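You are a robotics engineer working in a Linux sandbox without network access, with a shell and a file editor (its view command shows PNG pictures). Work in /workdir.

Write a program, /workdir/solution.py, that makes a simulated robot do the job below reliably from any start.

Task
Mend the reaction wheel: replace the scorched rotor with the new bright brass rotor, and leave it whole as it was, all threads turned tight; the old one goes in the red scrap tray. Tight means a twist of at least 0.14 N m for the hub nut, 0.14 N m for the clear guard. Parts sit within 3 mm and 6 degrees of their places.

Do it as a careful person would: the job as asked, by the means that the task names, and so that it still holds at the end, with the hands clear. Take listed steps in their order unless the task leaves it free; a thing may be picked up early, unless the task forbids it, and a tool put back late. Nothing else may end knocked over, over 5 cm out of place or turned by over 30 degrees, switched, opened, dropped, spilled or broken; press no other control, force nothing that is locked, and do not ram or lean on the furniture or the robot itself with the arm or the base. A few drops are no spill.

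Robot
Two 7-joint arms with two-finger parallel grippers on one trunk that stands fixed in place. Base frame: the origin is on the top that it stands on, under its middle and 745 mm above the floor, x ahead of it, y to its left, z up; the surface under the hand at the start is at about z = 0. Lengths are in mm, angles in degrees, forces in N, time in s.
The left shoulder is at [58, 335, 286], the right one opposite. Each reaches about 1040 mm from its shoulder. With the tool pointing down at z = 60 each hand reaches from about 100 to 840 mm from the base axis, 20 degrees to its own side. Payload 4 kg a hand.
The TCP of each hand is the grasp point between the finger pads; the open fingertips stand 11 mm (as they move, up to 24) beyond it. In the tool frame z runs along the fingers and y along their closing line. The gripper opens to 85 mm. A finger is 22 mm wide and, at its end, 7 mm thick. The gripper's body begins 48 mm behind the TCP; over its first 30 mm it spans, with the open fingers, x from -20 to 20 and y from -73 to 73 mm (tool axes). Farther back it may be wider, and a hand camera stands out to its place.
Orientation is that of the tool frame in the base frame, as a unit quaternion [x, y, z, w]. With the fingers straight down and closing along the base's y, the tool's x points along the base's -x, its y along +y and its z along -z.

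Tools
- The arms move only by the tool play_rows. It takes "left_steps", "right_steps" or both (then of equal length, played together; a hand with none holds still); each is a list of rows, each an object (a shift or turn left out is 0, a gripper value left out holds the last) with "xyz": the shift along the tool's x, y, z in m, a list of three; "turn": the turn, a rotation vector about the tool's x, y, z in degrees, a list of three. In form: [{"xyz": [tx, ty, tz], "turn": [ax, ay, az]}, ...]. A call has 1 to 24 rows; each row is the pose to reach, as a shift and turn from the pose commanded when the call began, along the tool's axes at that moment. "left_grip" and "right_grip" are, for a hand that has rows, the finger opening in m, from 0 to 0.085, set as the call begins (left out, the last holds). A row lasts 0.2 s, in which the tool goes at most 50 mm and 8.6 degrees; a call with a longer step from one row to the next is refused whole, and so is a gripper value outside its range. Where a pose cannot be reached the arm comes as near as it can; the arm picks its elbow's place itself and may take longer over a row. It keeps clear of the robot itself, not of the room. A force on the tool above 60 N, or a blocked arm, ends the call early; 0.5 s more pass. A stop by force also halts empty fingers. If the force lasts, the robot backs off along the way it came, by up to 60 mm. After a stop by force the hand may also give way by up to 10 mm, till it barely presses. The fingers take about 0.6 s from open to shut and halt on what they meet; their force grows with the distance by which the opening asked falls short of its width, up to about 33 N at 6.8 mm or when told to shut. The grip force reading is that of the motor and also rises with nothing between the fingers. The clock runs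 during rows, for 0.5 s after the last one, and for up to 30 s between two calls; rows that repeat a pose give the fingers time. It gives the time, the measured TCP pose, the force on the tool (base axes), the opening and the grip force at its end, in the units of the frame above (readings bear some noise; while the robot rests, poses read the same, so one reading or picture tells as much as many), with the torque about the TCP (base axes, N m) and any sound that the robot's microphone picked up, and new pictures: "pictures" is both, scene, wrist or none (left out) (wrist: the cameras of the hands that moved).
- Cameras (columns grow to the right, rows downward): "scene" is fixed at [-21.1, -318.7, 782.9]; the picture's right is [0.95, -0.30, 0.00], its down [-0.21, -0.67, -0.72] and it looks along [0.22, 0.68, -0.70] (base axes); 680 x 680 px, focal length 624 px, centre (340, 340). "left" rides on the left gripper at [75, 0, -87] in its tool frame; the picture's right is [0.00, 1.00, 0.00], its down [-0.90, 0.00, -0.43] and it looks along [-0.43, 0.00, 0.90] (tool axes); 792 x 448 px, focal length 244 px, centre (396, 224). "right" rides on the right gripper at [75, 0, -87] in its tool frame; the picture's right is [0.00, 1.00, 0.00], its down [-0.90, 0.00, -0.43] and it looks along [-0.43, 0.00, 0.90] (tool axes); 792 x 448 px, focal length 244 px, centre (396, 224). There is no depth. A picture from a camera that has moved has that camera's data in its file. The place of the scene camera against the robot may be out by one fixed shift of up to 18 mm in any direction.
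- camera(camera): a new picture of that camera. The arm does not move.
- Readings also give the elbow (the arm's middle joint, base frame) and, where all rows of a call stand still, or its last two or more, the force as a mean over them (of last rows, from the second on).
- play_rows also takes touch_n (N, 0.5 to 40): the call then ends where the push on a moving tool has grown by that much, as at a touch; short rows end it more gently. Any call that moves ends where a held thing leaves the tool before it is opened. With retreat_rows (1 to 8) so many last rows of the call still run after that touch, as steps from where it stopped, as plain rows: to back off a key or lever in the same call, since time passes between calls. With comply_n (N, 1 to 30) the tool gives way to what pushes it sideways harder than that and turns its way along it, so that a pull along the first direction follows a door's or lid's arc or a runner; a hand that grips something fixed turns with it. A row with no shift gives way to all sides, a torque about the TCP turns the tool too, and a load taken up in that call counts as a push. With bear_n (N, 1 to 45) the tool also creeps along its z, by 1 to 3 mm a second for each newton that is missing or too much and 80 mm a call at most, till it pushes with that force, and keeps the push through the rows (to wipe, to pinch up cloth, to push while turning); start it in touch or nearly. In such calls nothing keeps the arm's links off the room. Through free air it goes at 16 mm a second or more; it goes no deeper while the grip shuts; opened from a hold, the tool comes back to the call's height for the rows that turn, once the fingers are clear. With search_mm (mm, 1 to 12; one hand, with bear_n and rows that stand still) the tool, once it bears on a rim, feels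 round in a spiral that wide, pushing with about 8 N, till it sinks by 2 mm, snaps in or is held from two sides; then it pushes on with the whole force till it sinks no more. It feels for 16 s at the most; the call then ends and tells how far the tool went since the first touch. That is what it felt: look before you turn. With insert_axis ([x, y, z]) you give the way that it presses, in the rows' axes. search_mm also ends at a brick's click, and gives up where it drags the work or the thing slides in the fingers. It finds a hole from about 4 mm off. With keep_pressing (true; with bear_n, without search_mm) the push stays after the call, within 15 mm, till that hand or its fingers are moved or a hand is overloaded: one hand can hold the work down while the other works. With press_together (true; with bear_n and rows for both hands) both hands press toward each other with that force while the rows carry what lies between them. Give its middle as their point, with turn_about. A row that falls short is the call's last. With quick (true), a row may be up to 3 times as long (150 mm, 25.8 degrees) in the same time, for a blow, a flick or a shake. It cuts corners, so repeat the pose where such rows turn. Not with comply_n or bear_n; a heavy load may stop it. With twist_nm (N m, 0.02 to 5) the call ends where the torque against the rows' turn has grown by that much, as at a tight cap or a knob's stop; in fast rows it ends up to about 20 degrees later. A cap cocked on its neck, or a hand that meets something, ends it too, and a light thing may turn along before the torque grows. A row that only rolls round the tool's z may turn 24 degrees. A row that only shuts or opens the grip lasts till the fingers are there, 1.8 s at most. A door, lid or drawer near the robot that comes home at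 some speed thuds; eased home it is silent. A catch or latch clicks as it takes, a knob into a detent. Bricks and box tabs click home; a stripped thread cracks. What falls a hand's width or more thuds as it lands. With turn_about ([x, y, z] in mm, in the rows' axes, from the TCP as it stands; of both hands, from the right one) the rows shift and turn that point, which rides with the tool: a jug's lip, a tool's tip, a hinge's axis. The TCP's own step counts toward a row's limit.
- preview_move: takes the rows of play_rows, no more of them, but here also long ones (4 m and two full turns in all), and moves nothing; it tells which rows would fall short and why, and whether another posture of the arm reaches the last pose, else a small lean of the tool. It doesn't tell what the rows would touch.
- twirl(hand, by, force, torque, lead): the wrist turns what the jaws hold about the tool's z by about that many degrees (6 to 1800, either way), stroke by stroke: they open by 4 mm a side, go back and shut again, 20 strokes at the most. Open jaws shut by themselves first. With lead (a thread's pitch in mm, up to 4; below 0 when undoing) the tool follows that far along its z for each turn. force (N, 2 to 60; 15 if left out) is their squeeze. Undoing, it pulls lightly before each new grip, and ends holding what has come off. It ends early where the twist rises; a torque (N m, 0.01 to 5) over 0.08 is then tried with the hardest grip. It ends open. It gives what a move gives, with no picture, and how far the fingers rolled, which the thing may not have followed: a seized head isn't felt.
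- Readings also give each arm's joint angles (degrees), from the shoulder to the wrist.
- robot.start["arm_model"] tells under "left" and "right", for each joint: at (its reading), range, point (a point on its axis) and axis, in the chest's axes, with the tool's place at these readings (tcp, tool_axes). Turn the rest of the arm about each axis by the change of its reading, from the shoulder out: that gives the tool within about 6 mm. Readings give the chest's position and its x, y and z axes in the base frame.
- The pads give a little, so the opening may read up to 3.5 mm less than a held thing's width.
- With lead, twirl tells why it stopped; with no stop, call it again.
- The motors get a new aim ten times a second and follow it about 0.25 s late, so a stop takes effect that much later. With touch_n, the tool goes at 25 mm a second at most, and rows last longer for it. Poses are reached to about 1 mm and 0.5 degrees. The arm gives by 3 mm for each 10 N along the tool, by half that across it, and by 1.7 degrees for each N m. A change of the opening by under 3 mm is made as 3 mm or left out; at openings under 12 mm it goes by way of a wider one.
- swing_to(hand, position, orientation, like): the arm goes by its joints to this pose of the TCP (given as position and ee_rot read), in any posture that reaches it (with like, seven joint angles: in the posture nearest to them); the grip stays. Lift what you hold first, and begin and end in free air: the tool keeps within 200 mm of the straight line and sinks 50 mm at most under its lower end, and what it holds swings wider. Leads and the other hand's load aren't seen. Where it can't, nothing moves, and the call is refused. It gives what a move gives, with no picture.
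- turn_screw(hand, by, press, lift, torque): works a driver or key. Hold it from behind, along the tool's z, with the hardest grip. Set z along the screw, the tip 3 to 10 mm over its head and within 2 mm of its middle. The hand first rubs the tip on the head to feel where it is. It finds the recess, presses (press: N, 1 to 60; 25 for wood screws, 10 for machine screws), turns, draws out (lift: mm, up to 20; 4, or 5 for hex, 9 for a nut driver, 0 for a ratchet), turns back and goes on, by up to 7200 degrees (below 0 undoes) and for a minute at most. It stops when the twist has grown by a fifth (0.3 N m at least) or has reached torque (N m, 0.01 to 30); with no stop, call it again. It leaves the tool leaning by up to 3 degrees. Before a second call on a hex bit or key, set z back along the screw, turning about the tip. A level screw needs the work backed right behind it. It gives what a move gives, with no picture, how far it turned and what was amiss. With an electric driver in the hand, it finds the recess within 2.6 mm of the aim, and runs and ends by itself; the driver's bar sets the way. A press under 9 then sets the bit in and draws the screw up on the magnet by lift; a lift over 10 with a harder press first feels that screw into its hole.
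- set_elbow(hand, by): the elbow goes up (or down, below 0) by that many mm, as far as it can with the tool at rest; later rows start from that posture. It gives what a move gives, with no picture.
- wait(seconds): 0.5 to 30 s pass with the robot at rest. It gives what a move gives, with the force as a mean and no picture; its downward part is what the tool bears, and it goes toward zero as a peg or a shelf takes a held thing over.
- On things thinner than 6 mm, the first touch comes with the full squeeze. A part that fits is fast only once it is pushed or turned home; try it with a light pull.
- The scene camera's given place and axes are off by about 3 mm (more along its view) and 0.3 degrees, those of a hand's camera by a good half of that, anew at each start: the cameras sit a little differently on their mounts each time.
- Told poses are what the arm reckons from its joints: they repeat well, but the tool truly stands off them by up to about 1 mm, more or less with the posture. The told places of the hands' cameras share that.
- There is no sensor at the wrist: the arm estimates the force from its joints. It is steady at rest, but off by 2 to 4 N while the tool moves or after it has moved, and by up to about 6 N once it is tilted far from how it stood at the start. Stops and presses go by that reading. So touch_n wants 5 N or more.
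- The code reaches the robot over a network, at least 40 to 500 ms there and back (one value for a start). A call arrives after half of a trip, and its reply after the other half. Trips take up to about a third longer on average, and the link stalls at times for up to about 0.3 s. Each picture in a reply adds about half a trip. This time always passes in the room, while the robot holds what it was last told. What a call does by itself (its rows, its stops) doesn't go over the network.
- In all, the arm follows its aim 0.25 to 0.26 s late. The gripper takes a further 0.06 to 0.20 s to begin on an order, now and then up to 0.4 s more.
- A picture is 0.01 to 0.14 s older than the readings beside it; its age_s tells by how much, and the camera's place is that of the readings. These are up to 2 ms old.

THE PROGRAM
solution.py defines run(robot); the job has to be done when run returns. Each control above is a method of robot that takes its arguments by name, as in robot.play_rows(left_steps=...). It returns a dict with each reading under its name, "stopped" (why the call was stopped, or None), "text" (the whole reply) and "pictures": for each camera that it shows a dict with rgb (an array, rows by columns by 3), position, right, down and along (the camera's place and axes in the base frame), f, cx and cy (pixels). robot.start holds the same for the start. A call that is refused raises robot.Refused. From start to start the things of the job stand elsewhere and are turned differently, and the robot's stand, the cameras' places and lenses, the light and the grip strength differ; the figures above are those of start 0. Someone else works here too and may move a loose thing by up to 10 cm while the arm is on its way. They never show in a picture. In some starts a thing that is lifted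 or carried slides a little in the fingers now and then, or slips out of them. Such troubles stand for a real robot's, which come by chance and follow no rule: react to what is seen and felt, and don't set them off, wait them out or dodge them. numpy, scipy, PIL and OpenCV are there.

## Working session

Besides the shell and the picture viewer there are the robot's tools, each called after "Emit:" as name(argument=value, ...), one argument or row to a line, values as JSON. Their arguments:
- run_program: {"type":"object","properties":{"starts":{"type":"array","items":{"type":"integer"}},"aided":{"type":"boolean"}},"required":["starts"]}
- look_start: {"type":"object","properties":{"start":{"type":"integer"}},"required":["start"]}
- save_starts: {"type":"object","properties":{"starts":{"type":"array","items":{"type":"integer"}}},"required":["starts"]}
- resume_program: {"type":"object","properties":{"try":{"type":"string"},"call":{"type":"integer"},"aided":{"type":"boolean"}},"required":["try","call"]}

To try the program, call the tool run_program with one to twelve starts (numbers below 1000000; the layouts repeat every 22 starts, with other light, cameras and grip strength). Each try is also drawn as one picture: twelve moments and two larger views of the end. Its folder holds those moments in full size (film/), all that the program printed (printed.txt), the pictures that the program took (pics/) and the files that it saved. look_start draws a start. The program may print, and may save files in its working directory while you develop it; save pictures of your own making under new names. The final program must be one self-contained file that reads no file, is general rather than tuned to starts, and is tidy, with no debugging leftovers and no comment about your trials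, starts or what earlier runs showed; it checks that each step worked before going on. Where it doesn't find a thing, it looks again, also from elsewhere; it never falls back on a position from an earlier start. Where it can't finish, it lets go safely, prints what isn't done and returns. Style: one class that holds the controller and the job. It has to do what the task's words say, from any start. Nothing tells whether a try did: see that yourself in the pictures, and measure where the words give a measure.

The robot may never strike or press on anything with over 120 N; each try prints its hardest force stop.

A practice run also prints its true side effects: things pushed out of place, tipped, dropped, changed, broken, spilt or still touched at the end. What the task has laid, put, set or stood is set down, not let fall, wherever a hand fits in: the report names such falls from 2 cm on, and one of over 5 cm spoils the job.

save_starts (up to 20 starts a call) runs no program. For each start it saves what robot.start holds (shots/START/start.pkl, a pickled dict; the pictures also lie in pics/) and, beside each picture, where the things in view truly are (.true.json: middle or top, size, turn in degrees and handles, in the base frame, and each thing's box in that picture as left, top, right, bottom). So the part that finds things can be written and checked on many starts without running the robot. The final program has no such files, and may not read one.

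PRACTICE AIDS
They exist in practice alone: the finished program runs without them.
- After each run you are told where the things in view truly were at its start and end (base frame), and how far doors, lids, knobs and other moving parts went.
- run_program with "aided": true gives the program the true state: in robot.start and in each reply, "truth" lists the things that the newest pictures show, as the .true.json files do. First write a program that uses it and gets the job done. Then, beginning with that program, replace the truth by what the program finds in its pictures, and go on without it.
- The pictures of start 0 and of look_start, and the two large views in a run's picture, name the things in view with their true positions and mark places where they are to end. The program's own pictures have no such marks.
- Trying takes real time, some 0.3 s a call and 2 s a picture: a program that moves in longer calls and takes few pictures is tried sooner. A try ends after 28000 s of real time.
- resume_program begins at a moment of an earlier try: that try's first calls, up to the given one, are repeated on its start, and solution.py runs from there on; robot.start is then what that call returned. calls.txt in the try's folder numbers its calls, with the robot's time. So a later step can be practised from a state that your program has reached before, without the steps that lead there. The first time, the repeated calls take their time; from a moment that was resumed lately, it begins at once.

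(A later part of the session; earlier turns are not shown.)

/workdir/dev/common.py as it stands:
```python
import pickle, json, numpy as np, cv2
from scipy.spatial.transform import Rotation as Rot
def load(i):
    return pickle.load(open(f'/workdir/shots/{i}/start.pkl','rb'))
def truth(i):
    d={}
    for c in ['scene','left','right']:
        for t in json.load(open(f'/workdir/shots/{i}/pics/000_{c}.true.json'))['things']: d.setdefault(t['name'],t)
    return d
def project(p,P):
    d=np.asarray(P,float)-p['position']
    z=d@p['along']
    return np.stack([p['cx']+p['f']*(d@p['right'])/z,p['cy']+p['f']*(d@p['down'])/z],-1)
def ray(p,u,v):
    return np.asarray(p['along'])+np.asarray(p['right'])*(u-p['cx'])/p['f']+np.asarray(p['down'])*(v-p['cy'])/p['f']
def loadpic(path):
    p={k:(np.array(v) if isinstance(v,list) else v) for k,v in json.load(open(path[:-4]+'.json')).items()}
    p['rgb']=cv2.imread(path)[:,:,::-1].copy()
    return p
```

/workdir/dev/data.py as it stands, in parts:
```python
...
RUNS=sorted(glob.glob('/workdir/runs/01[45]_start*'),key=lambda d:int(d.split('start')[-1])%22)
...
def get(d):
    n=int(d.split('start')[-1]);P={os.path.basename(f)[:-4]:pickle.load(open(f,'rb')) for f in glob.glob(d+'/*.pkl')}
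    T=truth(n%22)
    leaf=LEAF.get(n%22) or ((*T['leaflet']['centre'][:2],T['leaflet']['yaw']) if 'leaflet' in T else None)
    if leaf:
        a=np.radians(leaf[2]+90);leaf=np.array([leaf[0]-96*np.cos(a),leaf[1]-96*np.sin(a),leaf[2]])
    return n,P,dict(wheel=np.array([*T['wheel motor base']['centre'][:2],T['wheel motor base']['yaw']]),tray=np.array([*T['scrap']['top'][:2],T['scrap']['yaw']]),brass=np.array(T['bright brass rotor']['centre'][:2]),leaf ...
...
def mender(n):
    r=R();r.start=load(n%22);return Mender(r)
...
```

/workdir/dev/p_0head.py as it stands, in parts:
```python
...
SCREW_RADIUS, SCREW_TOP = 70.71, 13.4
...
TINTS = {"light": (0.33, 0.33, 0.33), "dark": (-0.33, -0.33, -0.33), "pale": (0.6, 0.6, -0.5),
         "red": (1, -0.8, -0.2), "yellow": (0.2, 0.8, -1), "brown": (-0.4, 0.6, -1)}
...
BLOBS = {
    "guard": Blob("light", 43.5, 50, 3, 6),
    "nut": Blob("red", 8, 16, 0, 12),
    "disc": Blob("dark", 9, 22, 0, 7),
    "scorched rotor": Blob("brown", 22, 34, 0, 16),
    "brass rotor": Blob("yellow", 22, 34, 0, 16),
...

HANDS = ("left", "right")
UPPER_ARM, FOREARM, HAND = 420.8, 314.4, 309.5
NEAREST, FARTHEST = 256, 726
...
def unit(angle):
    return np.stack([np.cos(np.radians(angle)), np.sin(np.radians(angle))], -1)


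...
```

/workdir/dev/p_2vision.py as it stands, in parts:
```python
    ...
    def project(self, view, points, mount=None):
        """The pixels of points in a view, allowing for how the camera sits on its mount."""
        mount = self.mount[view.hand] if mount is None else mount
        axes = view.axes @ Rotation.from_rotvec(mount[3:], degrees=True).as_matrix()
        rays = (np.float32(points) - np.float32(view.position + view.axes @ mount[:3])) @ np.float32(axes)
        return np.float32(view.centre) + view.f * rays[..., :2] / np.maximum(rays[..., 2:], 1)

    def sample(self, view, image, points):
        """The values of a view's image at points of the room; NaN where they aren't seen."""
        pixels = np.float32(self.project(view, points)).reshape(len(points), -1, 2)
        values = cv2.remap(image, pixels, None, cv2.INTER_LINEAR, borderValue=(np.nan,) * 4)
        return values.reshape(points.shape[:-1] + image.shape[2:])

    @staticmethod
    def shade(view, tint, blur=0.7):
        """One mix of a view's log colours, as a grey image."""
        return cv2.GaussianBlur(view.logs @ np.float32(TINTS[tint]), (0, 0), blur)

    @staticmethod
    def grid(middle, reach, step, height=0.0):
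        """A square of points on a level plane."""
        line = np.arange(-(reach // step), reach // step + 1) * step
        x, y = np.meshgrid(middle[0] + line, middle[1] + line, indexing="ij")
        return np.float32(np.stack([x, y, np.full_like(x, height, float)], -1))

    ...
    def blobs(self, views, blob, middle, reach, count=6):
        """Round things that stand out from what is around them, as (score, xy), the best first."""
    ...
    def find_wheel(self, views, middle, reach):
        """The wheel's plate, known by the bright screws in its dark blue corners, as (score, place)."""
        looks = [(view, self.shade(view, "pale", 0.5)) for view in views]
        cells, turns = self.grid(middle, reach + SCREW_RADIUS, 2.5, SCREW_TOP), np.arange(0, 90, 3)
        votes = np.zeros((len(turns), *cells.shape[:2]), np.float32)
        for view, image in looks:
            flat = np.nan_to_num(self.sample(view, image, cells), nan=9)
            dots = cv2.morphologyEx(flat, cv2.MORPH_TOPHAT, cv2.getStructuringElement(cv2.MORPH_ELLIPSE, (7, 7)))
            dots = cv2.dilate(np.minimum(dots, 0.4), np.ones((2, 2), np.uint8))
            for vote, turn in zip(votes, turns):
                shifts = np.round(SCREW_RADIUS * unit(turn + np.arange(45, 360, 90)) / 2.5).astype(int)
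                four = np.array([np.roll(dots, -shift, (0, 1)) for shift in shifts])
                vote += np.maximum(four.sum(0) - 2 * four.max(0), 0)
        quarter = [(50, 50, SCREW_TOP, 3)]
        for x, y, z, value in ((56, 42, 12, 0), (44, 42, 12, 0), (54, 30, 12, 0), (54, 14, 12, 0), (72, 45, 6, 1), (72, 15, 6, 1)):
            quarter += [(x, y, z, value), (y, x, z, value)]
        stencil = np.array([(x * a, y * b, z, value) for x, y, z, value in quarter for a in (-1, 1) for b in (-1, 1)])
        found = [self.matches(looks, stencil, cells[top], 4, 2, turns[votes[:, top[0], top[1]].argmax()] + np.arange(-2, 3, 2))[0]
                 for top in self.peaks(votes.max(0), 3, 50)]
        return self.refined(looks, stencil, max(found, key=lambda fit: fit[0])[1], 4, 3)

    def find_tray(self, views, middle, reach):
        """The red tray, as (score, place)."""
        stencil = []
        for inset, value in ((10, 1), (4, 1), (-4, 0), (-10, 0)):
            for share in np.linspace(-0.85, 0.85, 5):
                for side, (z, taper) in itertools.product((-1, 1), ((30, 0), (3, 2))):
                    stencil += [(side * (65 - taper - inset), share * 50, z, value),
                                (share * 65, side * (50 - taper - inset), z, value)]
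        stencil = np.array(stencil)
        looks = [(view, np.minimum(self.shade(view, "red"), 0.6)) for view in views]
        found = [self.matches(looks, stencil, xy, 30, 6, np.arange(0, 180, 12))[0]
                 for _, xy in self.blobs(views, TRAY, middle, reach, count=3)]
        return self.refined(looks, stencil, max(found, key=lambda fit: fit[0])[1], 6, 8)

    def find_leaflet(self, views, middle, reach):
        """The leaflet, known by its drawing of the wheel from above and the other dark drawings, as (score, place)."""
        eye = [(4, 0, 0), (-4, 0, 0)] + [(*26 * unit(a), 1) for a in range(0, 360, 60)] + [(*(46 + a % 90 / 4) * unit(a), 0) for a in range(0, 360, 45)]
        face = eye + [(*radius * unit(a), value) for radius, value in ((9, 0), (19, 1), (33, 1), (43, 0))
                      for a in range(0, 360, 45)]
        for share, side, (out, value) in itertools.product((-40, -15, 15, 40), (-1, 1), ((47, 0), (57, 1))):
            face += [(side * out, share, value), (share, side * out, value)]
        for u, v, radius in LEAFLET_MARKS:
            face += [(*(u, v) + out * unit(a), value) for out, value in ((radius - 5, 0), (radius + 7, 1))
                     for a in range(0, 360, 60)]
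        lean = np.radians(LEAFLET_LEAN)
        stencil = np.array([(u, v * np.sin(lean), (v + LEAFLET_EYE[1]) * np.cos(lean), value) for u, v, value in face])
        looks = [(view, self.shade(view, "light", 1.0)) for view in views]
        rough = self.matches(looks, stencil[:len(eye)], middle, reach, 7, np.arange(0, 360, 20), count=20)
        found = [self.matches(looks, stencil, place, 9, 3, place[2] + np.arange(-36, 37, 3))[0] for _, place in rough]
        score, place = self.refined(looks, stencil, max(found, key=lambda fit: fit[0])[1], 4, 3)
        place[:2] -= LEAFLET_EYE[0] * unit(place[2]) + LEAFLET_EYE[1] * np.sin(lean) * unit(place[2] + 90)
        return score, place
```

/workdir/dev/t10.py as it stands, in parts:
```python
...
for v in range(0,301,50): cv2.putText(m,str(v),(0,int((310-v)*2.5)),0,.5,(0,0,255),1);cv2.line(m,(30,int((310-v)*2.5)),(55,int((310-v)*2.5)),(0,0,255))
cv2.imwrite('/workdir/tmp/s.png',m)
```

```bash
cd /workdir && python3 - <<'E'
p='dev/p_2vision.py';s=open(p).read()
s=s.replace('''    def shade(view, tint, blur=0.7):
        """One mix of a view's log colours, as a grey image."""
        return cv2.GaussianBlur(view.logs @ np.float32(TINTS[tint]), (0, 0), blur)
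''','''    def shade(view, tint, blur=1.5):
        """One mix of a view's log colours as a grey image, blurred by about so many mm on the table."""
        return cv2.GaussianBlur(view.logs @ np.float32(TINTS[tint]), (0, 0), blur * view.f / view.position[2])
''')
s=s.replace('self.shade(view, "pale", 0.5)','self.shade(view, "pale", 1.0 if view.position[2] > 350 else 1.6)').replace('self.shade(view, "light", 1.0)','self.shade(view, "light", 2)')
s+='''
    # ---------------------------------------------------------------- fine measures

    def screws(self, view, place):
        """The plate's screws that a close view shows, as (bearing on the plate, pixel)."""
        out = np.hypot(*np.moveaxis(self.grid((0, 0), 6, 0.2)[..., :2], -1, 0))
        head = cv2.GaussianBlur(np.float32(np.select([out < 1.7, out < 4], [0, 1], 0.3)), (0, 0), 3)
        image, found = np.exp(view.logs).mean(-1), []
        for angle in range(45, 360, 90):
            cells = self.grid(place[:2] + SCREW_RADIUS * unit(place[2] + angle), 10, 0.2, SCREW_TOP)
            patch = self.sample(view, image, cells)
            if np.isfinite(patch).mean() > 0.85:
                fits = cv2.matchTemplate(np.nan_to_num(patch, nan=np.nanmedian(patch)), head, cv2.TM_CCOEFF_NORMED)
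                top = np.array(np.unravel_index(fits.argmax(), fits.shape))
                if fits.max() > 0.62:
                    found.append((angle, self.project(view, cells[tuple(top + len(head) // 2)])))
        return found

    def fit_wheel(self, views, place, calibrate=False):
        """The wheel's place from its screws in close views, or None; several views also give the camera's mount."""
        seen = [(view, angle, pixel) for view in views for angle, pixel in self.screws(view, place)]
        known = self.mount[views[0].hand]
        leeway = np.array([2, 2, 2, 0.25, 0.25, 0.25]) * (1 if calibrate else 1e-3)

        def misfits(values):
            return np.concatenate([(self.project(view, [*values[:2] + SCREW_RADIUS * unit(values[2] + angle), SCREW_TOP],
                                                 known + values[3:] * leeway) - pixel) / 0.3
                                   for view, angle, pixel in seen] + [values[3:]])

        while len(seen) >= 2 * len(views):
            fit = least_squares(misfits, np.r_[place, np.zeros(6)], loss="soft_l1", f_scale=2)
            errors = np.linalg.norm(fit.fun[:-6].reshape(-1, 2), axis=1)
            if errors.max() < 4:
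                self.mount[views[0].hand] = known + fit.x[3:] * leeway * calibrate
                return fit.x[:3]
            seen.pop(errors.argmax())
        return None

    def outline(self, view, name, foot):
        """The foot of a round part from its outline in a close view, and the share of the outline that fits."""
        radius, low, high = RIMS[name]
        around, offsets = unit(np.arange(0, 360, 5)), np.arange(-4, 4.01, 0.1)
        middle, share = np.array(foot[:2], float), 0
        for _ in range(3):
            heights = foot[2] + np.where(around @ (view.position[:2] - middle) > radius, low, high)
            points = np.dstack([middle + around[:, None] * (radius + offsets)[:, None], heights[:, None] + 0 * offsets])
            colours = cv2.GaussianBlur(self.sample(view, np.exp(view.logs / 2), points), (9, 1), 3)
            slopes = np.linalg.norm(np.gradient(colours, axis=1), axis=-1)
            good = np.isfinite(slopes).all(1)
            if good.sum() < 30:
                return foot, 0
            edges, normals = offsets[slopes[good].argmax(1)], np.c_[around, np.ones(len(around))][good]
            fit = least_squares(lambda values: np.r_[normals @ values - edges, values[2]], np.zeros(3),
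                                loss="cauchy", f_scale=0.3)
            middle = middle + fit.x[:2]
            share = np.mean(abs(fit.fun[:-1]) < 0.6) * (abs(fit.x[2]) < 1.5)
        return np.array([*middle, foot[2]]), share

    def bare(self, view, cells):
        """Which cells of a grid on the table show nothing but its even top."""
        step = cells[1, 0, 0] - cells[0, 0, 0]
        flat = self.sample(view, cv2.GaussianBlur(view.logs, (0, 0), max(0.8, 1.5 * view.f / view.position[2])), cells)
        slopes = np.hypot(*(np.linalg.norm(slope, axis=-1) for slope in np.gradient(flat, step, axis=(0, 1))))
        return slopes < 0.02
'''
s=s.replace('''        rays = (np.float32(points) - np.float32(view.position + view.axes @ mount[:3])) @ np.float32(axes)
        return np.float32(view.centre) + view.f * rays[..., :2] / np.maximum(rays[..., 2:], 1)
''','''        kind = np.asarray(points).dtype.type
        rays = (points - kind(view.position + view.axes @ mount[:3])) @ kind(axes)
        return kind(view.centre) + kind(view.f) * rays[..., :2] / np.maximum(rays[..., 2:], 1)
''')
s=s.replace("line = np.arange(-(reach // step), reach // step + 1) * step","line = np.arange(-round(reach / step), round(reach / step) + 1) * step")
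open(p,'w').write(s)
p='dev/p_0head.py';s=open(p).read()
s=s.replace('''
HANDS = (''','''# The round outline that each part shows from above: its radius, and its lower and upper edge.
RIMS = {"guard": (17.2, 70, 86), "nut": (11.8, 0, 12), "disc": (18, 0, 3), "scorched rotor": (28, 0, 16),
        "brass rotor": (28, 0, 16)}

HANDS = (''')
open(p,'w').write(s)
E
cd dev; cat > t12.py <<'E'
from data import *
import time
ims=[]
for d in RUNS:
    n,P,T=get(d);m=mender(n)
    V=[view(m,P,k) for k in ('wheel0','wheel1','wheel2') if k in P];h=V[0].hand
    t0=time.time();F=[m.find_wheel([v],T['wheel'][:2]+[40,-60],130) for v in V];w=F[0][1]
    w=m.find_wheel(V,w,20)[1]
    ns=[len(m.screws(v,w)) for v in V];w2=m.fit_wheel(V,w,True)
    if w2 is None: print(n,'FAIL',ns,[round(f[0],2) for f in F]);continue
    one=[m.fit_wheel([v],w2) for v in V]
    kn=[m.outline(v,'guard',np.r_[w2[:2],12]) for v in V]
    o=''
    if 'brass' in P:
        v=view(m,P,'brass');b=m.blobs([v],BLOBS['brass rotor'],T['brass']+[30,50],130);f,sh=m.outline(v,'brass rotor',np.r_[b[0][1],0]);o='B %.2f %.2f %s %.2f %s'%(b[0][0],b[1][0],f[:2]-T['brass'],sh,v.hand==h)
    v=view(m,P,'tray');s,t=m.find_tray([v],T['tray'][:2]+[30,50],130)
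    print(n,np.array([f[0] for f in F]),ns,w2[:2]-T['wheel'][:2],m.mount[h],'one',np.array([9 if a is None else np.linalg.norm(a[:2]-w2[:2]) for a in one]),'knob',np.array([np.linalg.norm(k[0][:2]-w2[:2]) for k in kn]),o,'T %.2f'%s,(t-T['tray'])[:2].round())
E
python3 t12.py
```

```text
22 [0.27 0.29] [4, 3] [-1.15 -0.29] [-0.87  0.4   2.53 -0.01 -0.06 -0.01] one [0.05 0.04] knob [0.9  0.81] B 0.57 0.00 [-1.57 -1.67] 1.00 True T 0.37 [ 2. -0.]
23 [0.31 0.14 0.09] [4, 2, 4] [-0.08  0.61] [-0.18  1.67  0.36 -0.05  0.07  0.04] one [0.05 0.23 0.16] knob [0.78 0.53 0.95] B 0.55 0.01 [-0.48  1.29] 1.00 True T 0.29 [ 2. -3.]
2 [0.21 0.19 0.21] [3, 3, 3] [-0.42 -0.31] [-0.6   0.38  0.27  0.06  0.05  0.03] one [0.09 0.07 0.12] knob [0.79 0.69 2.2 ] B 0.50 0.02 [-0.57  0.17] 0.99 True T 0.19 [1. 1.]
25 [0.09 0.15 0.19] [2, 3, 3] [0.77 0.11] [ 0.94 -0.1   1.41  0.03  0.06  0.  ] one [0.09 0.06 0.04] knob [0.76 1.07 1.  ] B 0.56 0.01 [1.18 0.61] 1.00 True T 0.32 [-3.  4.]
4 [0.14 0.27 0.12] [3, 3, 3] [0.93 0.33] [-1.14  1.51  1.45 -0.11  0.    0.02] one [0.05 0.11 0.  ] knob [0.83 1.19 0.97] B 0.55 0.08 [0.72 0.49] 1.00 True T 0.35 [-0.  3.]
5 [0.27 0.13 0.18] [2, 3, 3] [ 0.53 -1.16] [ 0.64  1.29  2.03 -0.04 -0.03 -0.02] one [0.24 0.21 0.09] knob [0.78 0.91 1.08] B 0.51 0.00 [ 0.61 -0.84] 1.00 True T 0.28 [ 0. -2.]
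6 [0.18 0.21 0.14] [3, 3, 3] [-1.56 -0.07] [-0.96 -1.55  4.12  0.14  0.    0.02] one [0.23 0.   0.03] knob [1.28 0.82 0.87] B 0.53 0.13 [-1.01  0.1 ] 1.00 True T 0.27 [-1. -3.]
7 [0.22 0.14 0.08] [3, 3, 2] [-0.93 -0.74] [ 0.85  1.62 -4.77 -0.09  0.1   0.03] one [0.08 0.15 0.04] knob [1.6  0.93 1.08]  T 0.31 [-2.  1.]
8 [0.11 0.16 0.11] [3, 2, 3] [0.87 0.13] [-0.11 -0.24 -0.05  0.    0.01 -0.  ] one [0.12 0.24 0.11] knob [0.84 0.46 0.78]  T 0.26 [0. 0.]
9 [0.16 0.28 0.05] [3, 4, 3] [-0.48 -0.93] [-0.63  0.04  1.69  0.04 -0.02  0.01] one [0.09 0.16 0.12] knob [1.15 1.37 2.25] B 0.56 0.01 [-0.57 -0.52] 0.92 True T 0.28 [1. 4.]
32 [0.17 0.19 0.12] [3, 3, 3] [-0.34 -0.88] [ 0.86 -0.69  1.59  0.1  -0.09 -0.06] one [0.09 0.09 0.16] knob [0.95 1.16 1.31] B 0.57 0.02 [ 0.38 -2.  ] 1.00 False T 0.27 [ 0. -3.]
11 [0.23 0.08 0.11] [3, 2, 3] [-0.33 -0.76] [ 1.29  0.22 -1.19  0.01  0.14  0.04] one [0.17 0.2  0.12] knob [0.49 0.45 0.72] B 0.53 0.00 [-0.64 -0.21] 1.00 True T 0.27 [-2. -1.]
12 [0.09 0.08 0.08] [3, 3, 3] [-1.32 -0.46] [ 1.34 -0.5  -2.4   0.02  0.04 -0.02] one [0.   0.1  0.07] knob [0.92 1.14 0.82] B 0.53 0.00 [-0.87 -0.11] 1.00 True T 0.28 [-1.  3.]
13 [0.26 0.26 0.07] [3, 4, 2] [-0.58 -0.37] [ 0.81  2.03 -1.8  -0.19  0.04  0.01] one [0.12 0.09 0.18] knob [0.81 0.78 0.89] B 0.57 0.00 [-0.11 -0.1 ] 1.00 True T 0.31 [ 2. -2.]
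14 [0.14 0.14 0.13] [3, 2, 3] [-0.48 -0.74] [ 0.86  1.07  0.59 -0.1   0.08  0.02] one [0.07 0.08 0.  ] knob [1.09 1.21 1.3 ] B 0.52 0.01 [-0.04 -1.02] 1.00 True T 0.27 [-2. -2.]
15 [0.14 0.12 0.13] [3, 2, 4] [-0.09 -1.08] [-1.61 -0.28 -1.1   0.01 -0.04  0.02] one [0.07 0.   0.04] knob [0.44 0.95 0.88] B 0.56 0.07 [ 0.35 -0.55] 1.00 True T 0.28 [-2. -2.]
16 [0.27 0.32 0.12] [4, 2, 3] [ 0.56 -1.05] [ 0.59  0.52 -3.44 -0.03 -0.03 -0.03] one [0.17 0.2  0.06] knob [1.65 0.6  1.09] B 0.57 0.00 [0.44 1.74] 1.00 False T 0.28 [-1. -2.]
17 [0.2  0.32 0.1 ] [3, 3, 2] [-0.2  -1.01] [-0.01  2.12 -1.88 -0.01  0.03  0.01] one [0.06 0.06 0.18] knob [1.14 0.88 0.51] B 0.55 0.18 [-0.9  -0.66] 1.00 True T 0.27 [-1. -3.]
18 [0.23 0.19 0.11] [3, 4, 3] [0.55 0.78] [ 0.12 -0.5   1.43  0.12 -0.11 -0.05] one [0.12 0.11 0.12] knob [0.86 0.85 0.85]  T 0.28 [-1. -2.]
19 [0.25 0.22 0.1 ] [3, 3, 2] [ 0.68 -1.05] [ 1.85 -0.24 -0.33  0.07  0.13  0.02] one [0.01 0.09 0.08] knob [0.87 0.84 1.05] B 0.56 0.01 [ 0.2  -0.56] 1.00 True T 0.22 [-0. -2.]
20 [0.34 0.26 0.13] [3, 3, 3] [-0.52  0.53] [ 0.04 -1.75 -3.    0.22 -0.01 -0.  ] one [0.08 0.05 0.01] knob [0.95 0.73 0.86] B 0.53 0.02 [-0.61  0.25] 1.00 True T 0.27 [-2. -0.]
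21 [0.24 0.16 0.18] [3, 3, 4] [-0.03 -1.96] [-0.31  0.46  0.3   0.03  0.16  0.08] one [0.06 0.05 0.17] knob [1.05 1.17 0.77] B 0.56 0.00 [-0.09 -1.3 ] 1.00 True T 0.28 [ 0. -3.]
```

```bash
cd /workdir && python3 - <<'E'
p='dev/p_2vision.py';s=open(p).read()
s=s.replace("for inset, value in ((10, 1), (4, 1), (-4, 0), (-10, 0)):","for inset, value in ((8, 1), (1.5, 1), (-1.5, 0), (-8, 0)):").replace("((30, 0), (3, 2))","((29, 0), (2, 3))")
s=s.replace('np.minimum(self.shade(view, "red"), 0.6)','np.minimum(self.shade(view, "red"), 1)')
s+='''
    def table_map(self, views):
        """A grid on the table, and for each cell how far the bare top reaches around it."""
        cells = self.grid(self.wheel, 700, 4)
        beside = abs(np.linalg.norm(cells[..., :2] - self.wheel[:2], axis=-1) - 120) < 20
        top = np.zeros(cells.shape[:2], bool)
        for view in views:
            even = cv2.erode(np.uint8(self.bare(view, cells)), np.ones((3, 3), np.uint8))
            labels = cv2.connectedComponents(even, connectivity=4)[1]
            shares = np.bincount(labels[beside], minlength=2)[1:] / beside.sum()
            if shares.max() > 0.15:
                top |= labels == shares.argmax() + 1
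        return cells, 4 * cv2.distanceTransform(np.uint8(top), cv2.DIST_L2, 5) + 2
'''
open(p,'w').write(s)
E
cd dev; cat > t12.py <<'E'
from data import *
ims=[]
for d in RUNS:
    n,P,T=get(d);m=mender(n);m.wheel=T['wheel']
    V=[view(m,P,k) for k in ('back_'+m.far,'up_'+m.near,'back_'+m.near,'rest')]
    cells,room=m.table_map(V)
    im=np.nan_to_num(np.exp(m.sample(V[2],V[2].logs,cells))-12).astype(np.uint8)[:,:,::-1].copy()
    im[room>3]=im[room>3]*.6+np.array([0,100,0]);im[room>55,2]=200
    im=np.ascontiguousarray(im[::-1,::-1][25:-25,25:-25]);cv2.putText(im,str(n),(5,20),0,.6,(0,255,255),2);ims.append(im)
    v=view(m,P,'tray');s,t=m.find_tray([v],T['tray'][:2]+[30,50],130);print(n,'%.2f'%s,(t-T['tray'])[:2].round(),end='; ')
ims+=[ims[0]*0]*2
cv2.imwrite('/workdir/tmp/s.png',np.vstack([np.hstack(ims[k:k+6]) for k in range(0,24,6)]))
E
python3 t12.py
```

```text
22 0.25 [ 0. -2.]; 23 0.11 [ 3. -0.]; 2 0.09 [ 2. -2.]; 25 0.11 [-3.  1.]; 4 0.25 [3. 2.]; 5 0.11 [2. 1.]; 6 0.11 [ 2. -3.]; 7 0.10 [-3.  0.]; 8 0.11 [ 0. -2.]; 9 0.10 [-1.  1.]; 32 0.12 [-2.  0.]; 11 0.12 [ 1. -1.]; 12 0.10 [-3.  0.]; 13 0.15 [ 3. -0.]; 14 0.11 [ 1. -1.]; 15 0.11 [ 2. -2.]; 16 0.11 [-0.  1.]; 17 0.10 [ 1. -0.]; 18 0.11 [-1. -2.]; 19 0.10 [ 2. -1.]; 20 0.12 [-1. -4.]; 21 0.11 [ 2. -1.]; 
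```

View /workdir/tmp/s.png

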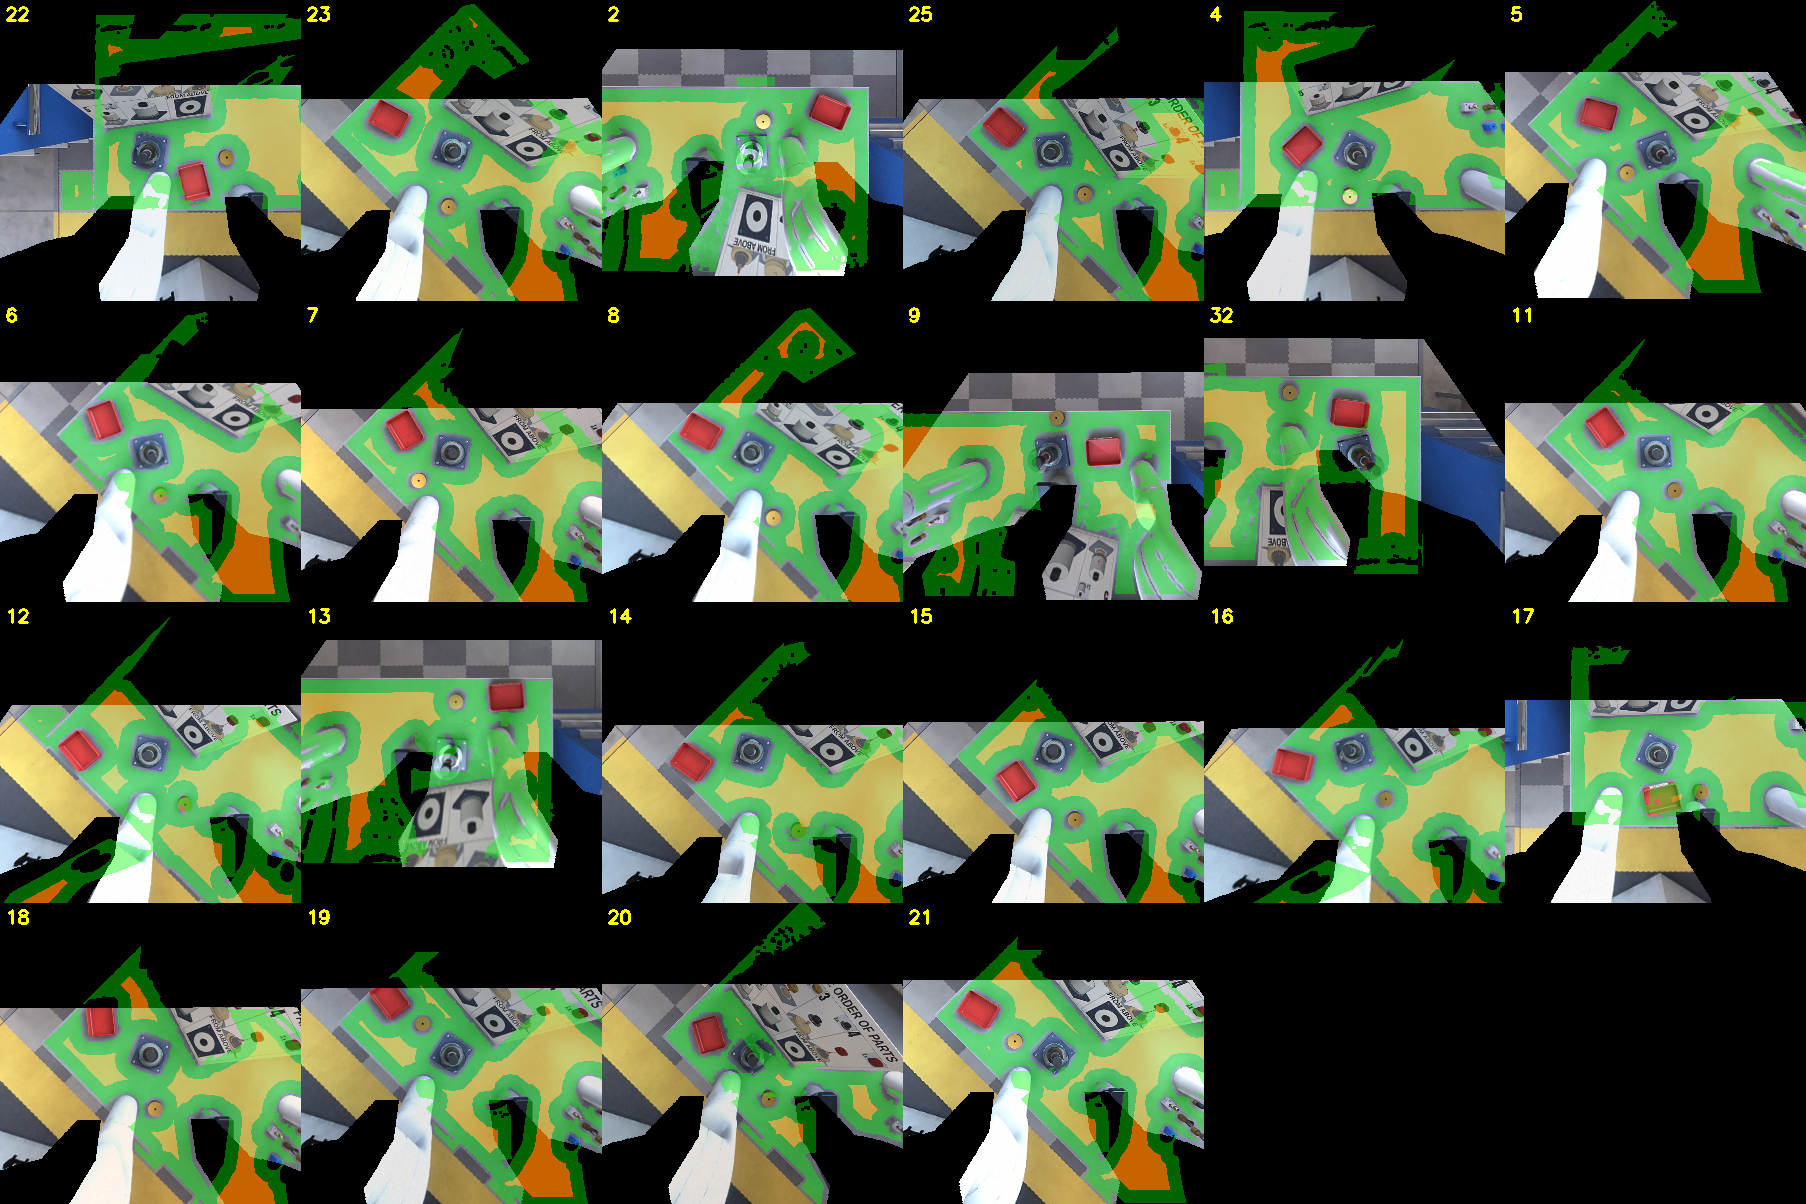

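```bash
cd /workdir; ls; ls dev; cat dev/build.sh; cat dev/p_0head.py
```

```text
dev
pics
runs
shots
solution.py
start0
tmp
base0.py
build.sh
common.py
data.py
dbg_survey.py
log.sh
p_0head.py
p_1motion.py
p_2vision.py
sheet.py
t1.py
t10.py
t11.py
t12.py
t2.py
t3.py
t4.py
t5.py
t6.py
t7.py
t8.py
t9.py
cd /workdir; cat dev/p_*.py $1 > solution.py; python3 -m py_compile solution.py && rm -rf __pycache__ && wc -l solution.py
"""Mend the reaction wheel: swap the scorched rotor for the brass one and close the wheel up again.

Lengths are in mm and angles in degrees, in the robot's base frame.
"""
import itertools
from collections import namedtuple

import cv2
import numpy as np
from scipy.optimize import least_squares
from scipy.spatial.transform import Rotation

# width: where it is gripped; tip: height of the fingertips over its foot; seat: its foot on the wheel;
# pitch and thread: pitch and length of its thread, if it has one.
Part = namedtuple("Part", "radius height width tip seat pitch thread")
PARTS = {
    "guard": Part(45, 86, 34, 71.5, 12, 1.5, 5),
    "nut": Part(12, 12, 23, 1.5, 59, 1.25, 8),
    "disc": Part(18, 13, 22, 4.0, 46, 0, 0),
    "scorched rotor": Part(28, 16, 56, 1.8, 30, 0, 0),
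    "brass rotor": Part(28, 16, 56, 1.8, 30, 0, 0),
}
PLATE_TOP, SHAFT_TOP, TRAY_FLOOR = 12, 68, 4
SCREW_RADIUS, SCREW_TOP = 70.71, 13.4

# The leaflet is a board that leans back; its drawings are given across and up its face, from the middle of its
# foot (the wheel from above) and from there (the other dark ones, with their radius).
LEAFLET_HALF, LEAFLET_LEAN, LEAFLET_RISE, LEAFLET_FOOT = 210, 29.5, 266, 195
LEAFLET_EYE = 126, 68
LEAFLET_MARKS = (-152, 50, 14), (-278, 31, 9), (-77, 144, 14), (24, 146, 13)

# Mixes of the logarithms of red, green and blue.
TINTS = {"light": (0.33, 0.33, 0.33), "dark": (-0.33, -0.33, -0.33), "pale": (0.6, 0.6, -0.5),
         "red": (1, -0.8, -0.2), "yellow": (0.2, 0.8, -1), "brown": (-0.4, 0.6, -1)}
# A round thing as it looks: its tint at one radius differs from that at another; the heights of its foot and top.
Blob = namedtuple("Blob", "tint inside outside foot top")
TRAY = Blob("red", 40, 96, 0, 30)
BLOBS = {
    "guard": Blob("light", 43.5, 50, 3, 6),
    "nut": Blob("red", 8, 16, 0, 12),
    "disc": Blob("dark", 9, 22, 0, 7),
    "scorched rotor": Blob("brown", 22, 34, 0, 16),
    "brass rotor": Blob("yellow", 22, 34, 0, 16),
}
# The round outline that each part shows from above: its radius, and its lower and upper edge.
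RIMS = {"guard": (17.2, 70, 86), "nut": (11.8, 0, 12), "disc": (18, 0, 3), "scorched rotor": (28, 0, 16),
        "brass rotor": (28, 0, 16)}

HANDS = ("left", "right")
UPPER_ARM, FOREARM, HAND = 420.8, 314.4, 309.5
NEAREST, FARTHEST = 256, 726
HIGH = 400
# The outline of a finger and half the palm in the hand's own picture, from its centre, in focal lengths.
OPEN_FINGER = np.array([(32, 11), (48, 11), (66, 32), (82, 35), (118, 47), (146, 95), (0, 95), (0, 63), (40, 63), (45, 53),
                        (32, 32)]) / 100
SHUT_FINGER = np.array([(-2, 4), (10, 4), (17, 22), (37, 27), (72, 48), (142, 95), (0, 95), (0, 63), (0, 63), (0, 53),
                        (-2, 32)]) / 100

# A pose: the TCP, the heading of the hand's camera side, and the lean of the tool about its closing line.
Pose = namedtuple("Pose", "at heading lean")
View = namedtuple("View", "hand position axes f centre logs")


class Trouble(Exception):
    """A step did not work out."""


class Dropped(Trouble):
    """The held part left the fingers."""


def wrap(angle, period=360):
    return (angle + period / 2) % period - period / 2


def unit(angle):
    return np.stack([np.cos(np.radians(angle)), np.sin(np.radians(angle))], -1)


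def bearing(vector):
    vector = np.asarray(vector)
    return np.degrees(np.arctan2(vector[..., 1], vector[..., 0]))


def local(points, place):
    """The x and y of points in the frame of a place (x, y, turn)."""
    shift = points[..., :2] - place[:2]
    return shift @ unit(place[2]), shift @ unit(place[2] + 90)


class Mender:
    """The controller of both arms, the vision and the job."""

    def __init__(self, robot):
        self.robot = robot
        self.now = robot.start
        chest = np.array(self.now["chest position"], float)
        self.shoulder = {hand: chest + [*self.now["arm_model"][hand]["point"][0][:2], 0] for hand in HANDS}
        self.aim = {hand: self.measured(hand) for hand in HANDS}
        self.pose = {hand: Pose(at, float(bearing(turn.apply([1, 0, 0]))), 0) for hand, (at, turn) in self.aim.items()}
        self.mount = {hand: np.zeros(6) for hand in HANDS}
        self.far, self.near = sorted(HANDS, key=lambda hand: abs(self.pose[hand].at[1]))
        self.hand = None
        self.held = None
        self.wheel = self.tray = self.leaflet = None
        self.stack = ["scorched rotor", "disc", "nut", "guard"]
        self.loose = {}
        self.views = []
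```

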